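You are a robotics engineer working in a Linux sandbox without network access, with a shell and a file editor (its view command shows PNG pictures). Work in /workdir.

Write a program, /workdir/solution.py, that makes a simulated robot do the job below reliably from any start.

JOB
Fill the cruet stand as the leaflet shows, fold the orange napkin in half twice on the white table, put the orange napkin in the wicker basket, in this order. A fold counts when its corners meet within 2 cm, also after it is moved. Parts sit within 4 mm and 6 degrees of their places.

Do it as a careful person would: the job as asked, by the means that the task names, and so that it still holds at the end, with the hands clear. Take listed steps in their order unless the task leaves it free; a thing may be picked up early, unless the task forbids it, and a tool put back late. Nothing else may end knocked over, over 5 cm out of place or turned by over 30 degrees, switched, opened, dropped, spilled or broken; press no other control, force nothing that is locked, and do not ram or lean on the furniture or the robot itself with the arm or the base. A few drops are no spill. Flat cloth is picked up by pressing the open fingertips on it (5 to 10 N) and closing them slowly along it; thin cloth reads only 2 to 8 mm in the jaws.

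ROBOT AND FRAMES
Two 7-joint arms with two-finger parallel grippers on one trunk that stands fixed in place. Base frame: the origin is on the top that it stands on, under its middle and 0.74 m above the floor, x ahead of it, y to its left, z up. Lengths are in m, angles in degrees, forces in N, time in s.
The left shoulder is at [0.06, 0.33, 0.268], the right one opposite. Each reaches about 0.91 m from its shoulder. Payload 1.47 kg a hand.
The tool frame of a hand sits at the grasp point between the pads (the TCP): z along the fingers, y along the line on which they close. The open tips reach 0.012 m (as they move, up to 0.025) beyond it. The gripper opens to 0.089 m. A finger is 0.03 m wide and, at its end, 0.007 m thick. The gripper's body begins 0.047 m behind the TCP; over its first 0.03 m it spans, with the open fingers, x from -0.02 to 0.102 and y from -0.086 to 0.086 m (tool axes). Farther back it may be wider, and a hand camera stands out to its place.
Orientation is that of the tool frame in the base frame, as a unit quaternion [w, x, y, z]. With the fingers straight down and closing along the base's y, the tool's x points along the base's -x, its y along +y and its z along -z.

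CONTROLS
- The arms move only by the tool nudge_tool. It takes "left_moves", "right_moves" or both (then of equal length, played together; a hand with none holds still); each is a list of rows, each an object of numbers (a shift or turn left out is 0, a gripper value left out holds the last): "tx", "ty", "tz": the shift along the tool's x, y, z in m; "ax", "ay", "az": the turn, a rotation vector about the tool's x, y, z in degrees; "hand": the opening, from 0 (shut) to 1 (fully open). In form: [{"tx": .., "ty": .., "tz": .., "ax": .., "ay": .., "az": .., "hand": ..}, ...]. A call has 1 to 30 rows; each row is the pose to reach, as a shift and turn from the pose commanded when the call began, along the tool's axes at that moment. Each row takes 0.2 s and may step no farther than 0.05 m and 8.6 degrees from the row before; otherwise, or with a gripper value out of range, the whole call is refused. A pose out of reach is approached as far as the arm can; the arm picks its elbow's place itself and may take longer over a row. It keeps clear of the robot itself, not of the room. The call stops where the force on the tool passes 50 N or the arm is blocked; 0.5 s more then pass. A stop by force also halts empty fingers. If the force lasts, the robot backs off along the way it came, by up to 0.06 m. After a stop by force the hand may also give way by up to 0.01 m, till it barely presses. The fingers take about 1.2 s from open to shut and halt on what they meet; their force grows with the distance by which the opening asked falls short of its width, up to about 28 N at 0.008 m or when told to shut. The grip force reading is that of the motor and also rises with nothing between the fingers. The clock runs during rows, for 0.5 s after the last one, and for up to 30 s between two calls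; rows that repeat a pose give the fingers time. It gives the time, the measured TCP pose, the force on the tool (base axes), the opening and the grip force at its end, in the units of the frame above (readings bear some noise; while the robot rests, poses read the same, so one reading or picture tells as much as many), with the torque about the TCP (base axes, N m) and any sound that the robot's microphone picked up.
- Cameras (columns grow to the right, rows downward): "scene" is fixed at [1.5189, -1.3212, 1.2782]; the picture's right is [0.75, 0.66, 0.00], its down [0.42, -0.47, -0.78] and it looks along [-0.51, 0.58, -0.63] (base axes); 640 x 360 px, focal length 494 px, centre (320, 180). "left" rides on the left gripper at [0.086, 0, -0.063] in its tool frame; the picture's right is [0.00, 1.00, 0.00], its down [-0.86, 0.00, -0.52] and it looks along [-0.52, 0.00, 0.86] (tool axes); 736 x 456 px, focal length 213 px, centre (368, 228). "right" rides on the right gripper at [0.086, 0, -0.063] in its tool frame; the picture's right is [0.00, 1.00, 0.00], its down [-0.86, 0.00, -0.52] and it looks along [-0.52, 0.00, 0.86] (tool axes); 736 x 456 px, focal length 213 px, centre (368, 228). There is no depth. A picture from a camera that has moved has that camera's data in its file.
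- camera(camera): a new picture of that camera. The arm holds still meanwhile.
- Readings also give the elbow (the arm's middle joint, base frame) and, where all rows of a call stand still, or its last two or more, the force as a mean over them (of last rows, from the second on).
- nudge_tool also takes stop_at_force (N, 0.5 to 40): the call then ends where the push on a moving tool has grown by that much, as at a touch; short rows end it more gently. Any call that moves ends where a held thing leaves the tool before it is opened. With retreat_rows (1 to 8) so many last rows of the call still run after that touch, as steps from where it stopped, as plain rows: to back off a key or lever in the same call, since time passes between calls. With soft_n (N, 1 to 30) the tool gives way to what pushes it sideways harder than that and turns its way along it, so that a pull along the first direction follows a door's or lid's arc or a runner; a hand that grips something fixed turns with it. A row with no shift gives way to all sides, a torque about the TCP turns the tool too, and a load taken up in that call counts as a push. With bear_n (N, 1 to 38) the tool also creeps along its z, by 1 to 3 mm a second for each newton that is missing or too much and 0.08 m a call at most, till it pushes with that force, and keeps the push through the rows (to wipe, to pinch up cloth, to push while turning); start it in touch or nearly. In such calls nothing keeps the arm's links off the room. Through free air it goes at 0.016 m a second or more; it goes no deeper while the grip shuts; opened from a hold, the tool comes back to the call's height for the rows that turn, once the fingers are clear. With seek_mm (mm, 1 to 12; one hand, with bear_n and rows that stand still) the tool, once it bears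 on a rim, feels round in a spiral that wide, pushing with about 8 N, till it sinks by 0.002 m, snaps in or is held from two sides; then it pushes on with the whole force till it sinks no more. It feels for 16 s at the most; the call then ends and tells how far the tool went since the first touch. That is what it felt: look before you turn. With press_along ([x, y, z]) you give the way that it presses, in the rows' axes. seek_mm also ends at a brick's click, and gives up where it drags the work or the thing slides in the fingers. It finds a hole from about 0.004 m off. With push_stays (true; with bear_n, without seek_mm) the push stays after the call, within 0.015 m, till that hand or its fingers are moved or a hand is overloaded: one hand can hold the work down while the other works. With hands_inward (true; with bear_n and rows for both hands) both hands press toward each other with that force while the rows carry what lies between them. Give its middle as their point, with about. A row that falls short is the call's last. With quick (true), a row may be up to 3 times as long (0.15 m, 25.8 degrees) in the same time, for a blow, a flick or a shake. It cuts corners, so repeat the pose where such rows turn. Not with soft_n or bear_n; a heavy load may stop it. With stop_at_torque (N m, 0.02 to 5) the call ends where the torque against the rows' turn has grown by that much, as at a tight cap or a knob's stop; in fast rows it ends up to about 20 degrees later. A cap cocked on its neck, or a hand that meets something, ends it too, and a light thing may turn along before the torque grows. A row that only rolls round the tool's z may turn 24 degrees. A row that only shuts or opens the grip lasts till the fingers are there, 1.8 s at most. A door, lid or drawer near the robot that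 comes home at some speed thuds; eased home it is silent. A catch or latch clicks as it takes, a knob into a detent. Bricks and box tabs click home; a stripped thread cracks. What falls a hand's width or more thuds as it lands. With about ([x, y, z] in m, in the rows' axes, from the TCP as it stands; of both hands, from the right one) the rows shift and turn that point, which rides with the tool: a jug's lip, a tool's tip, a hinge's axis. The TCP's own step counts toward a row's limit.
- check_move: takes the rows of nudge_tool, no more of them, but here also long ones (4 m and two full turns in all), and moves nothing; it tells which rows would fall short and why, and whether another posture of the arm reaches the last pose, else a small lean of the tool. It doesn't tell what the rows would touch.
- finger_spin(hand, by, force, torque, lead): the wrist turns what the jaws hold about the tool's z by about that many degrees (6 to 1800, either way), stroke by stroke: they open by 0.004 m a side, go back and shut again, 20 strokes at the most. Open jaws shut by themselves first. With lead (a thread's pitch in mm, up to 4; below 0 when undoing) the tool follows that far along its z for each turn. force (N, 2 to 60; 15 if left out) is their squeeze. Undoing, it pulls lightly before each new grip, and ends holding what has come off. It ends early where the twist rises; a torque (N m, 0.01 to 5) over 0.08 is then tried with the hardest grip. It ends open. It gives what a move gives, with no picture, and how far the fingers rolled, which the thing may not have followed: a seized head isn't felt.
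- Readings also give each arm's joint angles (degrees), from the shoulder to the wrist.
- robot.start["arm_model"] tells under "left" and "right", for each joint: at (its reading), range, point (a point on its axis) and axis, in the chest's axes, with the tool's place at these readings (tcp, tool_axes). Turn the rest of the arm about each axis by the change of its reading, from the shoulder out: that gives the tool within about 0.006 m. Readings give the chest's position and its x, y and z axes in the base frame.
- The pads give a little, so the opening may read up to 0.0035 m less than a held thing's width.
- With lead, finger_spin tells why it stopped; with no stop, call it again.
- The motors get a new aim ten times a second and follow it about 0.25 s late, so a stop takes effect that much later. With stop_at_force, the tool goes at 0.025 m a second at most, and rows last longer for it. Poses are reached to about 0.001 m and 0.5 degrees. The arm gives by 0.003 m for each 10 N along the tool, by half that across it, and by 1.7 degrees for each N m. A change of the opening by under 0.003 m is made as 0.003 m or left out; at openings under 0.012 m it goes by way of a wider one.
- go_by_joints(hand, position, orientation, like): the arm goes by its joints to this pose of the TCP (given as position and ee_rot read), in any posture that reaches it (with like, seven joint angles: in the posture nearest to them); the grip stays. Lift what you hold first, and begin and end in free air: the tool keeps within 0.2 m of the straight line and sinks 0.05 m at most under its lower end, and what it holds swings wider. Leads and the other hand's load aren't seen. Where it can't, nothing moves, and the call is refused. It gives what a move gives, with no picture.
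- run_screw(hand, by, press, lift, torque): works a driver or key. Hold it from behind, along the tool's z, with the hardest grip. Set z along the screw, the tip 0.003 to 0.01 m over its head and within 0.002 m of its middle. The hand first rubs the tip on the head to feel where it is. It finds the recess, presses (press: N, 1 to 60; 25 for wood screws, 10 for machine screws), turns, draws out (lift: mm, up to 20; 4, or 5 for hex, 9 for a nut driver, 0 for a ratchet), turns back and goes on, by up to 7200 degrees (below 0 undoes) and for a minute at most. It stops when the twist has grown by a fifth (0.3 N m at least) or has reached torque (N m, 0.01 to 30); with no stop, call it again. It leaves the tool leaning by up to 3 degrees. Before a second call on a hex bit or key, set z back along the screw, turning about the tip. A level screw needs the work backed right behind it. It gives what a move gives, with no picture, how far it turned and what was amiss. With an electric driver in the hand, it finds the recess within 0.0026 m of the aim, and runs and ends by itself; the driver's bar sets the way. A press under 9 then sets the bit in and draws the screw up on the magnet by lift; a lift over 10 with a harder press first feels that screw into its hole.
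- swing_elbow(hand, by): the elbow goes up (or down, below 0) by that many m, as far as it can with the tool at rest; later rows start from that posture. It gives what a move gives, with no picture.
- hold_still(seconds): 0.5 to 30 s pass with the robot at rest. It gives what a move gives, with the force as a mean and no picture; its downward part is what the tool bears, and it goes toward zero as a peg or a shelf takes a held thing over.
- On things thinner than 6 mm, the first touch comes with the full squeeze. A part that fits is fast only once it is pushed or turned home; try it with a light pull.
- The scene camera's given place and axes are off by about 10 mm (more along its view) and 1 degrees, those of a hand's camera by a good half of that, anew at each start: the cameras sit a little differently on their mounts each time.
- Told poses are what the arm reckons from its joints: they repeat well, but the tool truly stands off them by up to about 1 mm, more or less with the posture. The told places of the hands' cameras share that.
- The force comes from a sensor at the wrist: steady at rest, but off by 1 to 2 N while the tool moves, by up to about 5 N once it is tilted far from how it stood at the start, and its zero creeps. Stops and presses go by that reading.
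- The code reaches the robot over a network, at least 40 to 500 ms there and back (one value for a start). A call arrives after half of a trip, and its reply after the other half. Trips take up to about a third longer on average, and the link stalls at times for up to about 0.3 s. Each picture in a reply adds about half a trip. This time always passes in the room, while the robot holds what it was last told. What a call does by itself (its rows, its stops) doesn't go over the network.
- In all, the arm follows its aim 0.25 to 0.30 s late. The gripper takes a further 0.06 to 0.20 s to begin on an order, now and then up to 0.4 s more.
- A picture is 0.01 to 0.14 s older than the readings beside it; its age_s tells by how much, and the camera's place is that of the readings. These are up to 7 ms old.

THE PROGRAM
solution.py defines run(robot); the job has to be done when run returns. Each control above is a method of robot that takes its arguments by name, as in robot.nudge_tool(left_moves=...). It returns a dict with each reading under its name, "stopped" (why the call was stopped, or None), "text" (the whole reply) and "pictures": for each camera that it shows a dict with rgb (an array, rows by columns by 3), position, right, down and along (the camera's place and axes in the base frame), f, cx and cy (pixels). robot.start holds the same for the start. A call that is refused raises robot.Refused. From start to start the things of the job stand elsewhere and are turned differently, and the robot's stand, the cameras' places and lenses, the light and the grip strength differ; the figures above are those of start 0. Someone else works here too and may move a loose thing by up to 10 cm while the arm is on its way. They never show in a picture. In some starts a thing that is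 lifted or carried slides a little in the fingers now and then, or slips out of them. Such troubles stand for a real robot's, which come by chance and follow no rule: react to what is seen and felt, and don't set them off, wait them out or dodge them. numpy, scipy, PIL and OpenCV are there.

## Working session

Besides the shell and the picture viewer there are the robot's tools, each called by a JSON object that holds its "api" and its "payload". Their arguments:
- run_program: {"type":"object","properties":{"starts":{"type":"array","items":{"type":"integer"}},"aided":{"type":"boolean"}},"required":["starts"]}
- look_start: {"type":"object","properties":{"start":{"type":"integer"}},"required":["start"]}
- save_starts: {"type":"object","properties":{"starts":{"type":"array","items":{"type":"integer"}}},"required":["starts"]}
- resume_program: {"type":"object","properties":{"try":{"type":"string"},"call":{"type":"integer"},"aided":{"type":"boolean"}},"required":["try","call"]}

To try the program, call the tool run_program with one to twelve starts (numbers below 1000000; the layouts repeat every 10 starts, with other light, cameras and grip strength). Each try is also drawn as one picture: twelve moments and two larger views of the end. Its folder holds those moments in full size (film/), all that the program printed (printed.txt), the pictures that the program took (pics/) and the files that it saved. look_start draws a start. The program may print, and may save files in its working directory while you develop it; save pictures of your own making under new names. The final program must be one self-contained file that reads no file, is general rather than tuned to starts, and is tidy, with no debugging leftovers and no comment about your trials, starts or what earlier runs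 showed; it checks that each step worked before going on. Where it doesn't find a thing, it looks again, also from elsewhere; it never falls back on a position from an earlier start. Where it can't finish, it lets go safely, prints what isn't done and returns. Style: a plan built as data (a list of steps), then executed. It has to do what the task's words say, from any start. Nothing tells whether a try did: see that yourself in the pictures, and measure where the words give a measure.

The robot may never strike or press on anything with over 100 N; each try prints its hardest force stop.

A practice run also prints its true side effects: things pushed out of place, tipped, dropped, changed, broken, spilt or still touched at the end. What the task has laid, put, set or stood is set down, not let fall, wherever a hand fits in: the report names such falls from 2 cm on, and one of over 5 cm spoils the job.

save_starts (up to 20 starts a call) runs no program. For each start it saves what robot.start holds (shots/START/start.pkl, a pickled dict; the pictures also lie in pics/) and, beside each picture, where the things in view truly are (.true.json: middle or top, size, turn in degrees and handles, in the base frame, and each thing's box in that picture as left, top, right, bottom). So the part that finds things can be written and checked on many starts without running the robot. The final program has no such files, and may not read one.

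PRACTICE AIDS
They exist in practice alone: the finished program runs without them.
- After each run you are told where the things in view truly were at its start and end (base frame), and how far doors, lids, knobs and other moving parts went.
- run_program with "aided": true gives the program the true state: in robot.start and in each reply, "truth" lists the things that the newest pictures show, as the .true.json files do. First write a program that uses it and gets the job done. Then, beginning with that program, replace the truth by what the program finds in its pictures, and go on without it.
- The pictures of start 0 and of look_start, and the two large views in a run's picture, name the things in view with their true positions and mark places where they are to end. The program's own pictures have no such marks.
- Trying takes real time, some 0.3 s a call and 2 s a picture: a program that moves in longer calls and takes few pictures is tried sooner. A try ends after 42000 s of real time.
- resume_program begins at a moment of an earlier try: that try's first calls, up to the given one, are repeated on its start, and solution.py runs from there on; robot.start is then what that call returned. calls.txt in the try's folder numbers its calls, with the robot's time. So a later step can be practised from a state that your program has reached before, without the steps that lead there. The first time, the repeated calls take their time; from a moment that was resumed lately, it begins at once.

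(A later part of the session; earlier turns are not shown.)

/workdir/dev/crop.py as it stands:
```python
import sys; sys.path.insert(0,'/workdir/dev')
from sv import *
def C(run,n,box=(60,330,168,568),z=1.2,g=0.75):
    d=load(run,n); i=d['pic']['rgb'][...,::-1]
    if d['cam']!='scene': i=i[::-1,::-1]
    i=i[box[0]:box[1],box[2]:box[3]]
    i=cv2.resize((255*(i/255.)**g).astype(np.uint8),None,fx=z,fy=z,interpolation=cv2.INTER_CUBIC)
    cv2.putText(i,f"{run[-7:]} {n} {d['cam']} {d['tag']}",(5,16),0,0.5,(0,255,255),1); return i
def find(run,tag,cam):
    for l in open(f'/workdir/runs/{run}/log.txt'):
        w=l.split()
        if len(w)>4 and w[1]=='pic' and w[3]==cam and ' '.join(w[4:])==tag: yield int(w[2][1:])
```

{"api": "run_program", "payload": {"starts": [2,12,22,0,10,7,8,9,1,3,4,5], "aided": true}}

```text
start 2: the program ran to its end; ended at 170 s after 91 calls; force stops 0; side effects: none; picture: runs/025_start2/film.png
truly, at the start (base frame, m): cruet stand middle [0.485, -0.249, 0.082], turned 91.0 degrees; table oil bottle middle [0.639, -0.441, 0.068], turned 93.0 degrees; green sauce bottle middle [0.729, -0.436, 0.068], turned 93.0 degrees; table vinegar bottle middle [0.549, -0.446, 0.068], turned 93.0 degrees; table salt shaker middle [0.608, -0.518, 0.037], turned 93.0 degrees; table pepper shaker middle [0.748, -0.51, 0.037], turned 93.0 degrees; table paprika shaker middle [0.538, -0.521, 0.037], turned 93.0 degrees; toothpick holder middle [0.678, -0.514, 0.037], turned 93.0 degrees; orange napkin middle [0.619, 0.246, 0.0], its own corners [[0.805, 0.078, 0.001], [0.784, 0.421, 0.001], [0.442, 0.407, 0.001], [0.463, 0.064, 0.001]], 100% lying open; white table top [0.39, -0.125, 0.0], turned 90.0 degrees; wicker basket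 inside top [0.699, -0.117, 0.004], turned 88.0 degrees; cruet leaflet middle [0.239, -0.46, 0.133], turned 93.0 degrees; wicker basket middle [0.699, -0.117, 0.019], turned 88.0 degrees
truly, at the end (base frame, m): cruet stand middle [0.485, -0.249, 0.082], turned 91.0 degrees; table oil bottle middle [0.639, -0.441, 0.068], turned 93.0 degrees; green sauce bottle middle [0.729, -0.436, 0.068], turned 93.0 degrees; table vinegar bottle middle [0.549, -0.446, 0.068], turned 93.0 degrees; table salt shaker middle [0.608, -0.518, 0.037], turned 93.0 degrees; table pepper shaker middle [0.748, -0.51, 0.037], turned 93.0 degrees; table paprika shaker middle [0.538, -0.521, 0.037], turned 93.0 degrees; toothpick holder middle [0.678, -0.514, 0.037], turned 93.0 degrees; orange napkin middle [0.705, -0.114, 0.01], its own corners [[0.802, -0.061, 0.006], [0.791, -0.036, 0.005], [0.8, -0.058, 0.005], [0.795, -0.043, 0.006]], 26% lying open; white table top [0.39, -0.125, 0.0], turned 90.0 degrees; wicker basket inside top [0.699, -0.117, 0.004], turned 88.0 degrees; wicker basket middle [0.699, -0.117, 0.019], turned 88.0 degrees; cruet leaflet middle [0.239, -0.46, 0.133], turned 93.0 degrees; brown cruet tray middle [0.641, -0.474, 0.006], turned 93.0 degrees
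truly, parts that move: burger press plunger slides from 0 (shut) to 85 (open) mm: -0 at the start, -0 to -0 on the way, -0 at the end; salad spinner lid turns from 0 (shut) to 105 (open) degrees: -0 at the start, -0 to -0 on the way, -0 at the end; salad spinner basket turns from 0 (shut) to 360 (open) degrees: -0 at the start, -0 to -0 on the way, -0 at the end
0.07 0.045 0.035 0.025 0.0035 -1 0.035 (0.047, 0.4, 8, 0.07, 0)
f1 it 2 t 1.0 0.9 o 0.0024 0.0024 moved (23,5) (9,-18,14) (0,-1) (1,0)
FOLD1 R (-4,6) L (6,-5) low moved (-1,-1) (-4,3) z 19
 slid free (7,-6) held (-4,6)
f2 it 1 t 1.4 o 0.0041 moved (0,-2) (-1,-2) (-18,6) (-19,11)
FOLD2 (5,-5) (0,13) (4,6) max 18 z 31
SLID (5,-5) (0,14) (5,6) max 19 z 31
c it 3 t 1.6 o 0.0029 moved (3,8) (3,9) (4,10) (3,7)
 rim (5,-4) (0,12) (5,-2) max 16 z 103
 over (9,-23) (3,-8) (10,-27) max 28 z 109
BASKET (9,-22) (4,-7) (11,-25) max 27 z 38
 centre (9,7)

start 12: the program ran to its end; ended at 174 s after 90 calls; force stops 0; side effects: none; picture: runs/025_start12/film.png
truly, at the start (base frame, m): cruet stand middle [0.485, -0.249, 0.082], turned 91.0 degrees; table oil bottle middle [0.639, -0.441, 0.068], turned 93.0 degrees; green sauce bottle middle [0.729, -0.436, 0.068], turned 93.0 degrees; table vinegar bottle middle [0.549, -0.446, 0.068], turned 93.0 degrees; table salt shaker middle [0.608, -0.518, 0.037], turned 93.0 degrees; table pepper shaker middle [0.748, -0.51, 0.037], turned 93.0 degrees; table paprika shaker middle [0.538, -0.521, 0.037], turned 93.0 degrees; toothpick holder middle [0.678, -0.514, 0.037], turned 93.0 degrees; orange napkin middle [0.619, 0.246, 0.0], its own corners [[0.805, 0.078, 0.001], [0.784, 0.421, 0.001], [0.442, 0.407, 0.001], [0.463, 0.064, 0.001]],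 100% lying open; white table top [0.39, -0.125, 0.0], turned 90.0 degrees; wicker basket inside top [0.699, -0.117, 0.004], turned 88.0 degrees; cruet leaflet middle [0.239, -0.46, 0.133], turned 93.0 degrees
truly, at the end (base frame, m): cruet stand middle [0.485, -0.249, 0.082], turned 91.0 degrees; table oil bottle middle [0.639, -0.441, 0.068], turned 93.0 degrees; green sauce bottle middle [0.729, -0.436, 0.068], turned 93.0 degrees; table vinegar bottle middle [0.549, -0.446, 0.068], turned 93.0 degrees; table salt shaker middle [0.608, -0.518, 0.037], turned 93.0 degrees; table pepper shaker middle [0.748, -0.51, 0.037], turned 93.0 degrees; table paprika shaker middle [0.538, -0.521, 0.037], turned 93.0 degrees; toothpick holder middle [0.678, -0.514, 0.037], turned 93.0 degrees; orange napkin middle [0.7, -0.121, 0.011], its own corners [[0.633, -0.022, 0.005], [0.627, -0.037, 0.009], [0.636, -0.023, 0.006], [0.642, -0.041, 0.006]], 25% lying open; white table top [0.39, -0.125, 0.0], turned 90.0 degrees; wicker basket inside top [0.7, -0.117, 0.004], turned 88.0 degrees; wicker basket middle [0.7, -0.117, 0.019], turned 88.0 degrees; cruet leaflet middle [0.239, -0.46, 0.133], turned 93.0 degrees; brown cruet tray middle [0.641, -0.474, 0.006], turned 93.0 degrees
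truly, parts that move: burger press plunger slides from 0 (shut) to 85 (open) mm: -0 at the start, -0 to -0 on the way, -0 at the end; salad spinner lid turns from 0 (shut) to 105 (open) degrees: -0 at the start, -0 to -0 on the way, -0 at the end; salad spinner basket turns from 0 (shut) to 360 (open) degrees: -0 at the start, -0 to -0 on the way, -0 at the end
0.05 0.045 0.035 0.025 0.009 1 0.035 (0.06, 0.4, 8, 0.07, 0)
f1 it 2 t 1.0 0.8 o 0.002 0.0025 moved (31,-3,7) (31,-16) (0,-2) (5,-2)
FOLD1 R (-13,5,11) L (2,-6) low moved (7,-4) (2,-3) z 17
 slid free (-14,5,11) held (1,-5)
f2 it 0 t 1.4 o 0.0045 moved (-1,4) (0,5) (-21,-3,15) (-21,-3)
FOLD2 (-11,7) (-7,-14) (-6,-5) max 21 z 26
SLID (11,-7) (8,14) (5,4) max 21 z 25
c it 2 t 1.4 o 0.0047 moved (12,15) (12,15) (14,15) (13,12)
 rim (9,-14) (4,5) (-1,-10) max 19 z 114
 over (12,-18) (4,-2) (-3,-18) max 21 z 122
BASKET (9,-19) (3,-1) (-6,-15) max 21 z 41
 centre (8,4)

start 22: the program ran to its end; ended at 145 s after 86 calls; force stops 0; side effects: none; picture: runs/025_start22/film.png
truly, at the start (base frame, m): cruet stand middle [0.485, -0.249, 0.082], turned 91.0 degrees; table oil bottle middle [0.639, -0.441, 0.068], turned 93.0 degrees; green sauce bottle middle [0.729, -0.436, 0.068], turned 93.0 degrees; table vinegar bottle middle [0.549, -0.446, 0.068], turned 93.0 degrees; table salt shaker middle [0.608, -0.518, 0.037], turned 93.0 degrees; table pepper shaker middle [0.748, -0.51, 0.037], turned 93.0 degrees; table paprika shaker middle [0.538, -0.521, 0.037], turned 93.0 degrees; toothpick holder middle [0.678, -0.514, 0.037], turned 93.0 degrees; orange napkin middle [0.619, 0.246, 0.0], its own corners [[0.805, 0.078, 0.001], [0.784, 0.421, 0.001], [0.442, 0.407, 0.001],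 [0.463, 0.064, 0.001]], 100% lying open; white table top [0.39, -0.125, 0.0], turned 90.0 degrees; wicker basket inside top [0.699, -0.117, 0.004], turned 88.0 degrees; cruet leaflet middle [0.239, -0.46, 0.133], turned 93.0 degrees
truly, at the end (base frame, m): cruet stand middle [0.485, -0.249, 0.082], turned 91.0 degrees; table oil bottle middle [0.639, -0.441, 0.068], turned 93.0 degrees; green sauce bottle middle [0.729, -0.436, 0.068], turned 93.0 degrees; table vinegar bottle middle [0.549, -0.446, 0.068], turned 93.0 degrees; table salt shaker middle [0.608, -0.518, 0.037], turned 93.0 degrees; table pepper shaker middle [0.748, -0.51, 0.037], turned 93.0 degrees; table paprika shaker middle [0.538, -0.521, 0.037], turned 93.0 degrees; toothpick holder middle [0.678, -0.514, 0.037], turned 93.0 degrees; orange napkin middle [0.695, -0.115, 0.012], its own corners [[0.791, -0.06, 0.01], [0.784, -0.052, 0.005], [0.786, -0.052, 0.007], [0.789, -0.047, 0.007]], 25% lying open; white table top [0.39, -0.125, 0.0], turned 90.0 degrees; wicker basket inside top [0.699, -0.117, 0.004], turned 88.0 degrees; wicker basket middle [0.699, -0.117, 0.019], turned 88.0 degrees; cruet leaflet middle [0.239, -0.46, 0.133], turned 93.0 degrees; brown cruet tray middle [0.641, -0.474, 0.006], turned 93.0 degrees
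truly, parts that move: burger press plunger slides from 0 (shut) to 85 (open) mm: -0 at the start, -0 to -0 on the way, -0 at the end; salad spinner lid turns from 0 (shut) to 105 (open) degrees: -0 at the start, -0 to -0 on the way, -0 at the end; salad spinner basket turns from 0 (shut) to 360 (open) degrees: -0 at the start, -0 to -0 on the way, -0 at the end; salad spinner crank turns from 0 (shut) to 360 (open) degrees: -0 at the start, -0 to -0 on the way, -0 at the end
0.03 0.045 0.035 0.025 0.0035 -1 0.035 (0.075, 0.4, 8, 0.07, 0)
f1 it 0 t 1.3 1.0 o 0.0021 0.0023 moved (44,-11) (41,-15) (-4,-2) (2,-3)
FOLD1 R (-6,11,13) L (1,0) low moved (-2,-4) (-3,-2) z 18
 slid free (1,1) held (-5,9,13)
f2 it 0 t 1.5 o 0.0044 moved (-1,-1) (0,-1) (-12,6,12) (-23,7)
FOLD2 (2,0) (3,13) (1,11) max 13 z 37
SLID (2,1) (3,13) (2,11) max 13 z 36
c it 1 t 1.3 o 0.0039 moved (0,13) (0,13) (0,13) (-5,6)
 rim (2,1) (4,12) (2,3) max 12 z 117
 over (2,1) (6,6) (4,-3) max 9 z 122
BASKET (2,0) (5,5) (7,-8) max 13 z 46
 centre (0,3)

start 0: the program ran to its end; ended at 100 s after 59 calls; force stops 0; side effects: none; picture: runs/025_start0/film.png
truly, at the start (base frame, m): cruet stand middle [0.485, -0.145, 0.082], turned 90.0 degrees; table oil bottle middle [0.676, -0.338, 0.068], turned 81.0 degrees; green sauce bottle middle [0.765, -0.353, 0.068], turned 81.0 degrees; table vinegar bottle middle [0.587, -0.323, 0.068], turned 81.0 degrees; table salt shaker middle [0.629, -0.406, 0.037], turned 81.0 degrees; table pepper shaker middle [0.767, -0.429, 0.037], turned 81.0 degrees; table paprika shaker middle [0.56, -0.394, 0.037], turned 81.0 degrees; toothpick holder middle [0.698, -0.418, 0.037], turned 81.0 degrees; orange napkin middle [0.663, 0.375, 0.0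], its own corners [[0.838, 0.196, 0.001], [0.839, 0.54, 0.001], [0.497, 0.547, 0.001], [0.496, 0.203, 0.001]], 100% lying open; white table top [0.39, -0.025, 0.0], turned 90.0 degrees; wicker basket inside top [0.7, 0.006, 0.004], turned 94.0 degrees; cruet leaflet middle [0.229, -0.368, 0.133], turned 86.0 degrees
truly, at the end (base frame, m): cruet stand middle [0.485, -0.145, 0.082], turned 90.0 degrees; table oil bottle middle [0.676, -0.338, 0.068], turned 81.0 degrees; green sauce bottle middle [0.765, -0.353, 0.068], turned 81.0 degrees; table vinegar bottle middle [0.587, -0.323, 0.068], turned 81.0 degrees; table salt shaker middle [0.629, -0.406, 0.037], turned 81.0 degrees; table pepper shaker middle [0.767, -0.429, 0.037], turned 81.0 degrees; table paprika shaker middle [0.56, -0.394, 0.037], turned 81.0 degrees; toothpick holder middle [0.698, -0.418, 0.037], turned 81.0 degrees; orange napkin middle [0.438, 0.175, 0.006], its own corners [[0.514, 0.072, 0.001], [0.495, 0.289, 0.01], [0.514, 0.063, 0.001], [0.511, 0.102, 0.002]], 31% lying open; white table top [0.39, -0.025, 0.0], turned 90.0 degrees; wicker basket inside top [0.7, 0.006, 0.004], turned 94.0 degrees; cruet leaflet middle [0.229, -0.368, 0.133], turned 86.0 degrees; wicker basket middle [0.7, 0.006, 0.019], turned 94.0 degrees; brown cruet tray middle [0.671, -0.37, 0.006], turned 81.0 degrees
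truly, parts that move: burger press plunger slides from 0 (shut) to 85 (open) mm: -0 at the start, -0 to -0 on the way, -0 at the end; salad spinner lid turns from 0 (shut) to 105 (open) degrees: -0 at the start, -0 to -0 on the way, -0 at the end; salad spinner basket turns from 0 (shut) to 360 (open) degrees: -0 at the start, -0 to -0 on the way, -0 at the end; salad spinner crank turns from 0 (shut) to 360 (open) degrees: -0 at the start, -0 to -0 on the way, -0 at the end
0.07 0.045 0.035 0.025 0.009 1 0.035 (0.075, 0.4, 8, 0.055, 0)
f1 it 0 t 1.1 1.1 o 0.002 0.0024 moved (20,6) (8,-19,11) (-4,-1) (2,-1)
FOLD1 R (-5,4) L (7,-8) low moved (0,-3) (-4,-1) z 19
 slid free (-5,4) held (6,-8)
f2 it 0 t 1.4 o 0.002 moved (-10,-5) (-9,2) (-25,7,12) (-10,-16)
FOLD2 (-3,30) (0,-9) (-19,217,9) max 226 z 38

start 10: the program ran to its end; ended at 122 s after 62 calls; force stops 0; side effects: none; picture: runs/025_start10/film.png
truly, at the start (base frame, m): cruet stand middle [0.485, -0.145, 0.082], turned 90.0 degrees; table oil bottle middle [0.676, -0.338, 0.068], turned 81.0 degrees; green sauce bottle middle [0.765, -0.353, 0.068], turned 81.0 degrees; table vinegar bottle middle [0.587, -0.323, 0.068], turned 81.0 degrees; table salt shaker middle [0.629, -0.406, 0.037], turned 81.0 degrees; table pepper shaker middle [0.767, -0.429, 0.037], turned 81.0 degrees; table paprika shaker middle [0.56, -0.394, 0.037], turned 81.0 degrees; toothpick holder middle [0.698, -0.418, 0.037], turned 81.0 degrees; orange napkin middle [0.663, 0.375, 0.0], its own corners [[0.838, 0.196, 0.001], [0.839, 0.54, 0.001], [0.497, 0.547, 0.001], [0.496, 0.203, 0.001]], 100% lying open; white table top [0.39, -0.025, 0.0], turned 90.0 degrees; wicker basket inside top [0.7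, 0.006, 0.004], turned 94.0 degrees; cruet leaflet middle [0.229, -0.368, 0.133], turned 86.0 degrees; wicker basket middle [0.7, 0.006, 0.019], turned 94.0 degrees
truly, at the end (base frame, m): cruet stand middle [0.485, -0.145, 0.082], turned 90.0 degrees; table oil bottle middle [0.676, -0.338, 0.068], turned 81.0 degrees; green sauce bottle middle [0.765, -0.353, 0.068], turned 81.0 degrees; table vinegar bottle middle [0.587, -0.323, 0.068], turned 81.0 degrees; table salt shaker middle [0.629, -0.406, 0.037], turned 81.0 degrees; table pepper shaker middle [0.767, -0.429, 0.037], turned 81.0 degrees; table paprika shaker middle [0.56, -0.394, 0.037], turned 81.0 degrees; toothpick holder middle [0.698, -0.418, 0.037], turned 81.0 degrees; orange napkin middle [0.449, 0.313, 0.007], its own corners [[0.539, 0.223, 0.001], [0.524, 0.41, 0.001], [0.525, 0.408, 0.003], [0.447, 0.34, 0.028]], 30% lying open; white table top [0.39, -0.025, 0.0], turned 90.0 degrees; wicker basket inside top [0.7, 0.006, 0.004], turned 94.0 degrees; cruet leaflet middle [0.229, -0.368, 0.133], turned 86.0 degrees; burger press plunger middle [0.49, 0.72, 0.302], slid to -0.0 (shut 0.0, open 0.085); brown cruet tray middle [0.671, -0.37, 0.006], turned 81.0 degrees
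truly, parts that move: burger press plunger slides from 0 (shut) to 85 (open) mm: -0 at the start, -0 to -0 on the way, -0 at the end; salad spinner lid turns from 0 (shut) to 105 (open) degrees: -0 at the start, -0 to -0 on the way, -0 at the end; salad spinner basket turns from 0 (shut) to 360 (open) degrees: -0 at the start, -0 to -0 on the way, -0 at the end; salad spinner crank turns from 0 (shut) to 360 (open) degrees: -0 at the start, -0 to -0 on the way, -0 at the end
0.05 0.045 0.035 0.025 0.0035 -1 0.035 (0.047, 0.6, 10, 0.09, 0)
f1 it 0 t 1.1 1.0 o 0.0025 0.002 moved (28,-4) (29,-17,7) (-4,0) (1,-1)
FOLD1 R (-5,9,11) L (1,-2) low moved (-2,-3) (-1,0) z 18
 slid free (1,-2) held (-4,9,10)
f2 it 2 t 1.4 o 0.0132 moved (-1,-2) (-1,-2) (-15,2,10) (-15,1)
FOLD2 (1,-2) (-77,-70,27) (15,-187) max 187 z 41

start 7: the program ran to its end; ended at 106 s after 60 calls; force stops 0; side effects: none; picture: runs/025_start7/film.png
truly, at the start (base frame, m): cruet stand middle [0.485, -0.145, 0.082], turned 90.0 degrees; table oil bottle middle [0.654, -0.334, 0.068], turned 94.0 degrees; green sauce bottle middle [0.744, -0.328, 0.068], turned 94.0 degrees; table vinegar bottle middle [0.565, -0.341, 0.068], turned 94.0 degrees; table salt shaker middle [0.625, -0.412, 0.037], turned 94.0 degrees; table pepper shaker middle [0.764, -0.402, 0.037], turned 94.0 degrees; table paprika shaker middle [0.555, -0.416, 0.037], turned 94.0 degrees; toothpick holder middle [0.694, -0.407, 0.037], turned 94.0 degrees; orange napkin middle [0.653, 0.349, 0.0], its own corners [[0.836, 0.179, 0.001], [0.821, 0.522, 0.001], [0.479, 0.513, 0.001], [0.494, 0.17, 0.001]], 100% lying open; white table top [0.39, -0.025, 0.0], turned 90.0 degrees; wicker basket inside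 top [0.694, -0.009, 0.004], turned 88.0 degrees
truly, at the end (base frame, m): cruet stand middle [0.485, -0.145, 0.082], turned 90.0 degrees; table oil bottle middle [0.654, -0.334, 0.068], turned 94.0 degrees; green sauce bottle middle [0.744, -0.328, 0.068], turned 94.0 degrees; table vinegar bottle middle [0.565, -0.341, 0.068], turned 94.0 degrees; table salt shaker middle [0.625, -0.412, 0.037], turned 94.0 degrees; table pepper shaker middle [0.764, -0.402, 0.037], turned 94.0 degrees; table paprika shaker middle [0.555, -0.416, 0.037], turned 94.0 degrees; toothpick holder middle [0.694, -0.407, 0.037], turned 94.0 degrees; orange napkin middle [0.439, 0.162, 0.006], its own corners [[0.524, 0.069, 0.001], [0.43, 0.274, 0.001], [0.521, 0.057, 0.001], [0.521, 0.081, 0.002]], 29% lying open; white table top [0.39, -0.025, 0.0], turned 90.0 degrees; wicker basket inside top [0.694, -0.009, 0.004], turned 88.0 degrees; cruet leaflet middle [0.227, -0.361, 0.133], turned 92.0 degrees; wicker basket middle [0.694, -0.009, 0.019], turned 88.0 degrees; brown cruet tray middle [0.657, -0.367, 0.006], turned 94.0 degrees
truly, parts that move: burger press plunger slides from 0 (shut) to 85 (open) mm: -0 at the start, -0 to -0 on the way, -0 at the end; salad spinner lid turns from 0 (shut) to 105 (open) degrees: -0 at the start, -0 to -0 on the way, -0 at the end; salad spinner basket turns from 0 (shut) to 360 (open) degrees: -0 at the start, -0 to -0 on the way, -0 at the end; salad spinner crank turns from 0 (shut) to 360 (open) degrees: -0 at the start, -0 to -0 on the way, -0 at the end
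0.03 0.045 0.035 0.025 0.009 1 0.035 (0.06, 0.4, 8, 0.07, 0.025)
f1 it 1 t 1.3 1.1 o 0.0024 0.002 moved (43,-11) (40,-15) (-1,-4) (4,-4)
FOLD1 R (-10,6,14) L (2,-3,13) low moved (2,-5) (-10,-3) z 19
 slid free (-11,5,14) held (3,-4,13)
f2 it 0 t 1.5 o 0.0024 moved (-3,-1) (-2,0) (-18,1) (-7,-15)
FOLD2 (-3,12) (-3,-12) (-94,205) max 235 z 38

start 8: the program ran to its end; ended at 64 s after 32 calls; force stops 0; side effects: basket napkin is still touched; picture: runs/025_start8/film.png
truly, at the start (base frame, m): cruet stand middle [0.472, -0.242, 0.082], turned 89.0 degrees; table oil bottle middle [0.676, -0.435, 0.068], turned 96.0 degrees; green sauce bottle middle [0.765, -0.425, 0.068], turned 96.0 degrees; table vinegar bottle middle [0.586, -0.445, 0.068], turned 96.0 degrees; table salt shaker middle [0.649, -0.514, 0.037], turned 96.0 degrees; table pepper shaker middle [0.788, -0.498, 0.037], turned 96.0 degrees; table paprika shaker middle [0.58, -0.521, 0.037], turned 96.0 degrees; toothpick holder middle [0.719, -0.506, 0.037], turned 96.0 degrees; orange napkin middle [0.638, 0.286, 0.0], its own corners [[0.808, 0.102, 0.001], [0.818, 0.445, 0.001], [0.477, 0.463, 0.001], [0.466, 0.119, 0.001]], 100% lying open; white table top [0.39, -0.125, 0.0], turned 90.0 degrees; wicker basket inside top [0.697, -0.11, 0.004], turned 100.0 degrees; cruet leaflet middle [0.269, -0.472, 0.133], turned 95.0 degrees; wicker basket middle [0.697, -0.11, 0.019], turned 100.0 degrees
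truly, at the end (base frame, m): cruet stand middle [0.472, -0.242, 0.082], turned 89.0 degrees; table oil bottle middle [0.676, -0.435, 0.068], turned 96.0 degrees; green sauce bottle middle [0.765, -0.425, 0.068], turned 96.0 degrees; table vinegar bottle middle [0.586, -0.445, 0.068], turned 96.0 degrees; table salt shaker middle [0.649, -0.514, 0.037], turned 96.0 degrees; table pepper shaker middle [0.788, -0.498, 0.037], turned 96.0 degrees; table paprika shaker middle [0.58, -0.521, 0.037], turned 96.0 degrees; toothpick holder middle [0.719, -0.506, 0.037], turned 96.0 degrees; orange napkin middle [0.548, 0.214, 0.002], its own corners [[0.608, 0.029, 0.001], [0.643, 0.371, 0.001], [0.649, 0.372, 0.006], [0.614, 0.038, 0.003]], 54% lying open; white table top [0.39, -0.125, 0.0], turned 90.0 degrees; wicker basket inside top [0.697, -0.11, 0.004], turned 100.0 degrees; wicker basket middle [0.697, -0.11, 0.019], turned 100.0 degrees; burger press plunger middle [0.49, 0.62, 0.302], slid to -0.0 (shut 0.0, open 0.085)
truly, parts that move: burger press plunger slides from 0 (shut) to 85 (open) mm: -0 at the start, -0 to -0 on the way, -0 at the end; salad spinner lid turns from 0 (shut) to 105 (open) degrees: -0 at the start, -0 to -0 on the way, -0 at the end; salad spinner basket turns from 0 (shut) to 360 (open) degrees: -0 at the start, -0 to -0 on the way, -0 at the end
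0.07 0.045 0.03 0.035 0 -1 0.035 (0.075, 0, 8, 0.09, 0)
f1 it 1 t 1.0 1.1 o 0.0024 0.0024 moved (19,11) (12,-14,12) (-3,-1) (2,0)
TROUBLE f1:down stopped in row 7 (right hand): the arm was blocked (upper arm on something outside); the commanded pose is now the measured one

start 9: the program ran to its end; ended at 102 s after 60 calls; force stops 0; side effects: none; picture: runs/025_start9/film.png
truly, at the start (base frame, m): cruet stand middle [0.464, -0.236, 0.082], turned 92.0 degrees; table oil bottle middle [0.669, -0.44, 0.068], turned 94.0 degrees; green sauce bottle middle [0.759, -0.433, 0.068], turned 94.0 degrees; table vinegar bottle middle [0.579, -0.446, 0.068], turned 94.0 degrees; table salt shaker middle [0.639, -0.517, 0.037], turned 94.0 degrees; table pepper shaker middle [0.779, -0.507, 0.037], turned 94.0 degrees; table paprika shaker middle [0.57, -0.522, 0.037], turned 94.0 degrees; toothpick holder middle [0.709, -0.512, 0.037], turned 94.0 degrees; orange napkin middle [0.611, 0.243, 0.0], its own corners [[0.772, 0.051, 0.001], [0.798, 0.394, 0.001], [0.458, 0.427, 0.001], [0.432, 0.084, 0.001]], 100% lying open; white table top [0.39, -0.125, 0.0], turned 90.0 degrees; wicker basket inside top [0.706, -0.089, 0.004], turned 88.0 degrees; cruet leaflet middle [0.261, -0.465, 0.133], turned 93.0 degrees
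truly, at the end (base frame, m): cruet stand middle [0.464, -0.236, 0.082], turned 92.0 degrees; table oil bottle middle [0.669, -0.44, 0.068], turned 94.0 degrees; green sauce bottle middle [0.759, -0.433, 0.068], turned 94.0 degrees; table vinegar bottle middle [0.579, -0.446, 0.068], turned 94.0 degrees; table salt shaker middle [0.639, -0.517, 0.037], turned 94.0 degrees; table pepper shaker middle [0.779, -0.507, 0.037], turned 94.0 degrees; table paprika shaker middle [0.57, -0.522, 0.037], turned 94.0 degrees; toothpick holder middle [0.709, -0.512, 0.037], turned 94.0 degrees; orange napkin middle [0.44, 0.056, 0.006], its own corners [[0.525, -0.057, 0.001], [0.542, 0.142, 0.002], [0.497, -0.051, 0.003], [0.52, -0.041, 0.013]], 34% lying open; white table top [0.39, -0.125, 0.0], turned 90.0 degrees; wicker basket inside top [0.708, -0.089, 0.004], turned 88.0 degrees; cruet leaflet middle [0.261, -0.465, 0.133], turned 93.0 degrees; wicker basket middle [0.708, -0.089, 0.019], turned 88.0 degrees; brown cruet tray middle [0.671, -0.473, 0.006], turned 94.0 degrees
truly, parts that move: burger press plunger slides from 0 (shut) to 85 (open) mm: -0 at the start, -0 to -0 on the way, -0 at the end; salad spinner lid turns from 0 (shut) to 105 (open) degrees: -0 at the start, -0 to -0 on the way, -0 at the end; salad spinner basket turns from 0 (shut) to 360 (open) degrees: -0 at the start, -0 to -0 on the way, -0 at the end
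0.05 0.045 0.04 0.035 0.007 1 0.035 (0.047, 0.4, 8, 0.055, 0.025)
f1 it 1 t 1.1 0.7 o 0.0024 0.002 moved (38,-8) (32,-16) (-8,-8) (2,2)
FOLD1 R (-5,9,13) L (-4,7) low moved (-7,-22) (-2,6) z 18
 slid free (-6,9,13) held (-4,7)
f2 it 1 t 1.4 o 0.002 moved (-2,-7) (-1,-7) (-14,-6) (-6,-16)
FOLD2 (-5,16,12) (-28,6) (17,199) max 199 z 33

start 1: the program ran to its end; ended at 190 s after 95 calls; force stops 0; side effects: none; picture: runs/025_start1/film.png
truly, at the start (base frame, m): cruet stand middle [0.485, -0.045, 0.082], turned 90.0 degrees; table oil bottle middle [0.684, -0.261, 0.068], turned 88.0 degrees; green sauce bottle middle [0.774, -0.265, 0.068], turned 88.0 degrees; table vinegar bottle middle [0.594, -0.257, 0.068], turned 88.0 degrees; table salt shaker middle [0.646, -0.334, 0.037], turned 88.0 degrees; table pepper shaker middle [0.785, -0.34, 0.037], turned 88.0 degrees; table paprika shaker middle [0.576, -0.331, 0.037], turned 88.0 degrees; toothpick holder middle [0.716, -0.337, 0.037], turned 88.0 degrees; orange napkin middle [0.612, 0.437, 0.0], its own corners [[0.8, 0.272, 0.001], [0.774, 0.615, 0.001], [0.433, 0.595, 0.001], [0.459, 0.252, 0.001]], 100% lying open; white table top [0.39, 0.075, 0.0], turned 90.0 degrees; wicker basket inside top [0.693, 0.087, 0.004], turned 91.0 degrees; cruet leaflet middle [0.27, -0.297, 0.133], turned 90.0 degrees
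truly, at the end (base frame, m): cruet stand middle [0.485, -0.045, 0.082], turned 90.0 degrees; table oil bottle middle [0.684, -0.261, 0.068], turned 88.0 degrees; green sauce bottle middle [0.774, -0.265, 0.068], turned 88.0 degrees; table vinegar bottle middle [0.594, -0.257, 0.068], turned 88.0 degrees; table salt shaker middle [0.646, -0.334, 0.037], turned 88.0 degrees; table pepper shaker middle [0.785, -0.34, 0.037], turned 88.0 degrees; table paprika shaker middle [0.576, -0.331, 0.037], turned 88.0 degrees; toothpick holder middle [0.716, -0.337, 0.037], turned 88.0 degrees; orange napkin middle [0.685, 0.098, 0.011], its own corners [[0.579, 0.127, 0.005], [0.609, 0.169, 0.01], [0.583, 0.164, 0.005], [0.591, 0.139, 0.005]], 26% lying open; white table top [0.39, 0.075, 0.0], turned 90.0 degrees; wicker basket inside top [0.694, 0.087, 0.004], turned 90.0 degrees; wicker basket middle [0.694, 0.087, 0.019], turned 90.0 degrees; cruet leaflet middle [0.27, -0.297, 0.133], turned 90.0 degrees; brown cruet tray middle [0.682, -0.294, 0.006], turned 88.0 degrees
truly, parts that move: burger press plunger slides from 0 (shut) to 85 (open) mm: -0 at the start, -0 to -0 on the way, -0 at the end; salad spinner lid turns from 0 (shut) to 105 (open) degrees: -0 at the start, -0 to -0 on the way, -0 at the end; salad spinner basket turns from 0 (shut) to 360 (open) degrees: -0 at the start, -0 to -0 on the way, -0 at the end
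0.07 0.045 0.04 0.035 0.007 1 0.035 (0.075, 0.4, 8, 0.07, 0.025)
f1 it 4 t 1.0 0.8 o 0.0021 0.0021 moved (23,1) (5,-20,11) (-5,-4) (1,8)
FOLD1 R (-5,1) L (4,0) low moved (-5,-21) (-6,12) z 18
 slid free (-6,2) held (4,0)
f2 it 0 t 1.4 o 0.0028 moved (-1,4) (1,6) (-23,-10,44) (-35,-14,35)
FOLD2 (-4,5) (-11,-25) (-21,-21,9) max 32 z 34
SLID (5,-4) (9,27) (19,23,8) max 31 z 34
c it 3 t 1.1 o 0.0046 moved (-13,-4) (-12,0) (-20,-2) (-14,-4)
 rim (12,6,-7) (6,29,-11) (30,32,-10) max 44 z 119
 over (10,13) (-2,34,18) (21,41,20) max 50 z 117
BASKET (12,12) (4,37) (30,42) max 51 z 39
 centre (-9,22)

start 3: the program ran to its end; ended at 159 s after 93 calls; force stops 0; side effects: none; picture: runs/025_start3/film.png
truly, at the start (base frame, m): cruet stand middle [0.466, 0.052, 0.082], turned 91.0 degrees; table oil bottle middle [0.665, -0.168, 0.068], turned 87.0 degrees; green sauce bottle middle [0.755, -0.174, 0.068], turned 87.0 degrees; table vinegar bottle middle [0.575, -0.163, 0.068], turned 87.0 degrees; table salt shaker middle [0.626, -0.241, 0.037], turned 87.0 degrees; table pepper shaker middle [0.766, -0.249, 0.037], turned 87.0 degrees; table paprika shaker middle [0.556, -0.237, 0.037], turned 87.0 degrees; toothpick holder middle [0.696, -0.245, 0.037], turned 87.0 degrees; orange napkin middle [0.645, 0.561, 0.0], its own corners [[0.838, 0.402, 0.001], [0.802, 0.743, 0.001], [0.461, 0.714, 0.001], [0.497, 0.372, 0.001]], 100% lying open; white table top [0.39, 0.175, 0.0], turned 90.0 degrees; wicker basket inside top [0.71, 0.126, 0.004], turned 93.0 degrees
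truly, at the end (base frame, m): cruet stand middle [0.466, 0.052, 0.082], turned 91.0 degrees; table oil bottle middle [0.665, -0.168, 0.068], turned 87.0 degrees; green sauce bottle middle [0.755, -0.174, 0.068], turned 87.0 degrees; table vinegar bottle middle [0.575, -0.163, 0.068], turned 87.0 degrees; table salt shaker middle [0.626, -0.241, 0.037], turned 87.0 degrees; table pepper shaker middle [0.766, -0.249, 0.037], turned 87.0 degrees; table paprika shaker middle [0.556, -0.237, 0.037], turned 87.0 degrees; toothpick holder middle [0.696, -0.245, 0.037], turned 87.0 degrees; orange napkin middle [0.703, 0.132, 0.011], its own corners [[0.783, 0.207, 0.007], [0.77, 0.222, 0.005], [0.773, 0.219, 0.006], [0.77, 0.223, 0.01]], 25% lying open; white table top [0.39, 0.175, 0.0], turned 90.0 degrees; wicker basket inside top [0.71, 0.126, 0.004], turned 93.0 degrees; wicker basket middle [0.71, 0.126, 0.019], turned 93.0 degrees; cruet leaflet middle [0.258, -0.163, 0.133], turned 97.0 degrees; brown cruet tray middle [0.663, -0.201, 0.006], turned 87.0 degrees
truly, parts that move: burger press plunger slides from 0 (shut) to 85 (open) mm: -0 at the start, -0 to -0 on the way, -0 at the end; salad spinner lid turns from 0 (shut) to 105 (open) degrees: -0 at the start, -0 to -0 on the way, -0 at the end; salad spinner basket turns from 0 (shut) to 360 (open) degrees: -0 at the start, -0 to -0 on the way, -0 at the end
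0.05 0.045 0.035 0.025 0.0035 -1 0.035 (0.06, 0.6, 10, 0.055, 0)
f1 it 5 t 0.9 1.0 o 0.0023 0.0023 moved (29,5) (36,-3) (-1,-2) (4,-1)
FOLD1 R (-8,5,10) L (2,-1) low moved (2,-2) (-2,-1) z 18
 slid free (2,-1) held (-9,5,10)
f2 it 0 t 1.3 o 0.0047 moved (-1,-2) (-1,-2) (-20,10,19) (-22,3)
FOLD2 (3,-1) (-1,12) (4,8,7) max 13 z 30
SLID (2,-1) (-3,12) (3,8,7) max 14 z 30
c it 0 t 1.3 o 0.0043 moved (-6,20) (-6,20) (-6,20) (-3,7)
 rim (3,-1) (-3,9) (7,-6) max 18 z 93
 over (2,-1) (-1,0,7) (11,-10,-7) max 20 z 94
BASKET (3,-3) (0,1) (13,-15) max 20 z 42
 centre (-5,9)

start 4: the program ran to its end; ended at 156 s after 96 calls; force stops 0; side effects: none; picture: runs/025_start4/film.png
truly, at the start (base frame, m): cruet stand middle [0.485, 0.005, 0.082], turned 90.0 degrees; table oil bottle middle [0.636, -0.18, 0.068], turned 98.0 degrees; green sauce bottle middle [0.725, -0.168, 0.068], turned 98.0 degrees; table vinegar bottle middle [0.547, -0.192, 0.068], turned 98.0 degrees; table salt shaker middle [0.611, -0.259, 0.037], turned 98.0 degrees; table pepper shaker middle [0.75, -0.241, 0.037], turned 98.0 degrees; table paprika shaker middle [0.542, -0.269, 0.037], turned 98.0 degrees; toothpick holder middle [0.68, -0.25, 0.037], turned 98.0 degrees; orange napkin middle [0.647, 0.527, 0.0], its own corners [[0.813, 0.339, 0.001], [0.831, 0.683, 0.001], [0.49, 0.707, 0.001], [0.472, 0.363, 0.001]], 100% lying open; white table top [0.39, 0.125, 0.0], turned 90.0 degrees; wicker basket inside top [0.699, 0.159, 0.004], turned 95.0 degrees; cruet leaflet middle [0.252, -0.215, 0.133], turned 87.0 degrees
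truly, at the end (base frame, m): cruet stand middle [0.485, 0.005, 0.082], turned 90.0 degrees; table oil bottle middle [0.636, -0.18, 0.068], turned 98.0 degrees; green sauce bottle middle [0.725, -0.168, 0.068], turned 98.0 degrees; table vinegar bottle middle [0.547, -0.192, 0.068], turned 98.0 degrees; table salt shaker middle [0.611, -0.259, 0.037], turned 98.0 degrees; table pepper shaker middle [0.75, -0.241, 0.037], turned 98.0 degrees; table paprika shaker middle [0.542, -0.269, 0.037], turned 98.0 degrees; toothpick holder middle [0.68, -0.25, 0.037], turned 98.0 degrees; orange napkin middle [0.698, 0.166, 0.01], its own corners [[0.773, 0.242, 0.008], [0.761, 0.26, 0.005], [0.784, 0.242, 0.005], [0.775, 0.251, 0.005]], 26% lying open; white table top [0.39, 0.125, 0.0], turned 90.0 degrees; wicker basket inside top [0.699, 0.159, 0.004], turned 95.0 degrees; wicker basket middle [0.699, 0.159, 0.019], turned 95.0 degrees; cruet leaflet middle [0.252, -0.215, 0.133], turned 87.0 degrees; brown cruet tray middle [0.64, -0.213, 0.006], turned 98.0 degrees
truly, parts that move: burger press plunger slides from 0 (shut) to 85 (open) mm: -0 at the start, -0 to -0 on the way, -0 at the end; salad spinner lid turns from 0 (shut) to 105 (open) degrees: -0 at the start, -0 to -0 on the way, -0 at the end; salad spinner basket turns from 0 (shut) to 360 (open) degrees: -0 at the start, -0 to -0 on the way, -0 at the end
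0.05 0.045 0.03 0.035 0 -1 0.035 (0.047, 0.4, 6, 0.09, 0.015)
f1 it 3 t 1.0 1.1 o 0.002 0.002 moved (31,-10) (24,-18,9) (-3,0) (2,-1)
FOLD1 R (8,10,8) L (10,2) low moved (-4,-2) (-4,0) z 19
 slid free (10,2) held (7,9,8)
f2 it 0 t 1.4 o 0.004 moved (0,-1) (0,-2) (-14,2,13) (-25,8)
FOLD2 (10,2) (11,18) (1,14) max 21 z 29
SLID (10,3) (9,19) (0,14) max 21 z 28
c it 4 t 2.1 o 0.0032 moved (-12,12) (-12,13) (-15,12) (-8,5)
 rim (11,2) (9,11) (6,1) max 14 z 124
 over (22,-20) (13,-12) (11,-20) max 29 z 124
BASKET (23,-18) (14,-9) (12,-18) max 29 z 35
 centre (3,6)

start 5: the program ran to its end; ended at 108 s after 61 calls; force stops 0; side effects: none; picture: runs/025_start5/film.png
truly, at the start (base frame, m): cruet stand middle [0.485, -0.095, 0.082], turned 90.0 degrees; table oil bottle middle [0.651, -0.292, 0.068], turned 80.0 degrees; green sauce bottle middle [0.739, -0.307, 0.068], turned 80.0 degrees; table vinegar bottle middle [0.562, -0.276, 0.068], turned 80.0 degrees; table salt shaker middle [0.603, -0.36, 0.037], turned 80.0 degrees; table pepper shaker middle [0.741, -0.384, 0.037], turned 80.0 degrees; table paprika shaker middle [0.534, -0.348, 0.037], turned 80.0 degrees; toothpick holder middle [0.672, -0.372, 0.037], turned 80.0 degrees; orange napkin middle [0.665, 0.389, 0.0], its own corners [[0.834, 0.204, 0.001], [0.846, 0.547, 0.001], [0.505, 0.567, 0.001], [0.492, 0.223, 0.001]], 100% lying open; white table top [0.39, 0.025, 0.0], turned 90.0 degrees; wicker basket inside top [0.706, -0.007, 0.004], turned 98.0 degrees; cruet leaflet middle [0.249, -0.325, 0.133], turned 100.0 degrees
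truly, at the end (base frame, m): cruet stand middle [0.485, -0.095, 0.082], turned 90.0 degrees; table oil bottle middle [0.651, -0.292, 0.068], turned 80.0 degrees; green sauce bottle middle [0.739, -0.307, 0.068], turned 80.0 degrees; table vinegar bottle middle [0.562, -0.276, 0.068], turned 80.0 degrees; table salt shaker middle [0.603, -0.36, 0.037], turned 80.0 degrees; table pepper shaker middle [0.741, -0.384, 0.037], turned 80.0 degrees; table paprika shaker middle [0.534, -0.348, 0.037], turned 80.0 degrees; toothpick holder middle [0.672, -0.372, 0.037], turned 80.0 degrees; orange napkin middle [0.447, 0.374, 0.006], its own corners [[0.536, 0.29, 0.001], [0.521, 0.468, 0.001], [0.521, 0.47, 0.004], [0.445, 0.403, 0.002]], 30% lying open; white table top [0.39, 0.025, 0.0], turned 90.0 degrees; wicker basket inside top [0.706, -0.007, 0.004], turned 98.0 degrees; cruet leaflet middle [0.249, -0.325, 0.133], turned 100.0 degrees; burger press plunger middle [0.49, 0.77, 0.302], slid to -0.0 (shut 0.0, open 0.085); brown cruet tray middle [0.645, -0.324, 0.006], turned 80.0 degrees
truly, parts that move: burger press plunger slides from 0 (shut) to 85 (open) mm: -0 at the start, -0 to -0 on the way, -0 at the end; salad spinner lid turns from 0 (shut) to 105 (open) degrees: -0 at the start, -0 to -0 on the way, -0 at the end; salad spinner basket turns from 0 (shut) to 360 (open) degrees: -0 at the start, -0 to -0 on the way, -0 at the end; salad spinner crank turns from 0 (shut) to 360 (open) degrees: -0 at the start, -0 to -0 on the way, -0 at the end
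0.06 0.045 0.035 0.04 0.002 -1 0.035 (0.06, 0.4, 6, 0.09, 0.015)
f1 it 0 t 1.2 0.9 o 0.0019 0.0024 moved (27,3) (20,-14) (-3,-3) (4,-2)
FOLD1 R (1,10) L (1,1) low moved (-4,-3) (-1,0) z 18
 slid free (1,2) held (1,10)
f2 it 0 t 1.5 o 0.0127 moved (-1,-2) (-1,-2) (-15,0,12) (-18,0)
FOLD2 (0,2) (-76,-65) (15,-178) max 180 z 36
```

```bash
cd /workdir
cat dev/tags.py; python dev/tags.py 3 1 0,456,100,640 025,0,7,12,2,10,22/f2:pinched/l
```

```text
import sys; sys.path.insert(0,'/workdir/dev')
from crop import *
# usage: tags.py cols zoom box run:tag:cam ...
cols=int(sys.argv[1]); z=float(sys.argv[2]); box=tuple(map(int,sys.argv[3].split(','))); ims=[]
for a in sys.argv[4:]:
    runs,tags,cams=a.split('/')
    for r in runs.split(',')[1:]:
        run=runs.split(',')[0]+'_start'+r
        for t in tags.split(','):
            for c in cams.split(','):
                for n in find(run,t,{'l':'left','r':'right','s':'scene'}[c]): ims.append(C(run,n,box,z))
cv2.imwrite('/workdir/view/a.png',mont(ims,cols))
```

View /workdir/view/a.png

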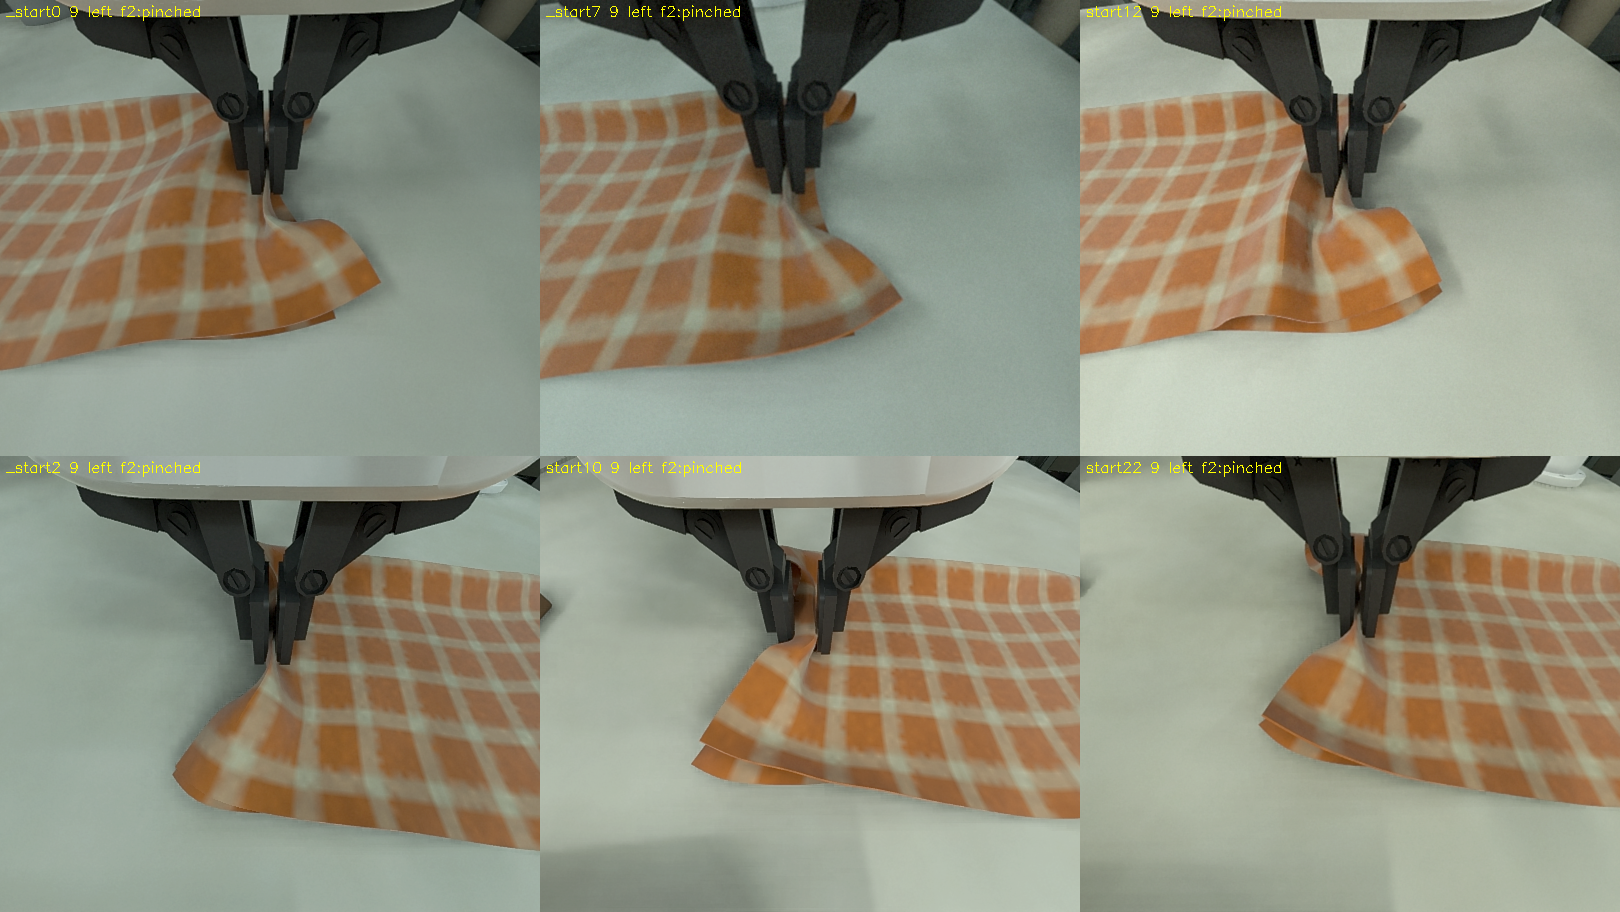

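```bash
cd /workdir && python dev/tags.py 4 2 130,360,255,480 025,0,7,9,1,12,2,22,3,4,10,5/f2:pressed/l; grep -A12 "## f2:go" runs/025_start{0,7,12,2,10}/log.txt | grep level
```

```text
runs/025_start0/log.txt-level [-0.11] [1.38] [-0.0016]
runs/025_start7/log.txt-level [-0.19] [1.49] [-0.0021]
runs/025_start12/log.txt-level [0.33] [1.37] [-0.0024]
runs/025_start2/log.txt-level [0.36] [1.38] [-0.0014]
runs/025_start2/log.txt-level [0.35] [1.38] [-0.0013]
runs/025_start10/log.txt-level [0.46] [1.26] [-0.0017]
runs/025_start10/log.txt-level [-0.59] [1.49] [-0.0017]
runs/025_start10/log.txt-level [-0.18] [1.37] [-0.0016]
```

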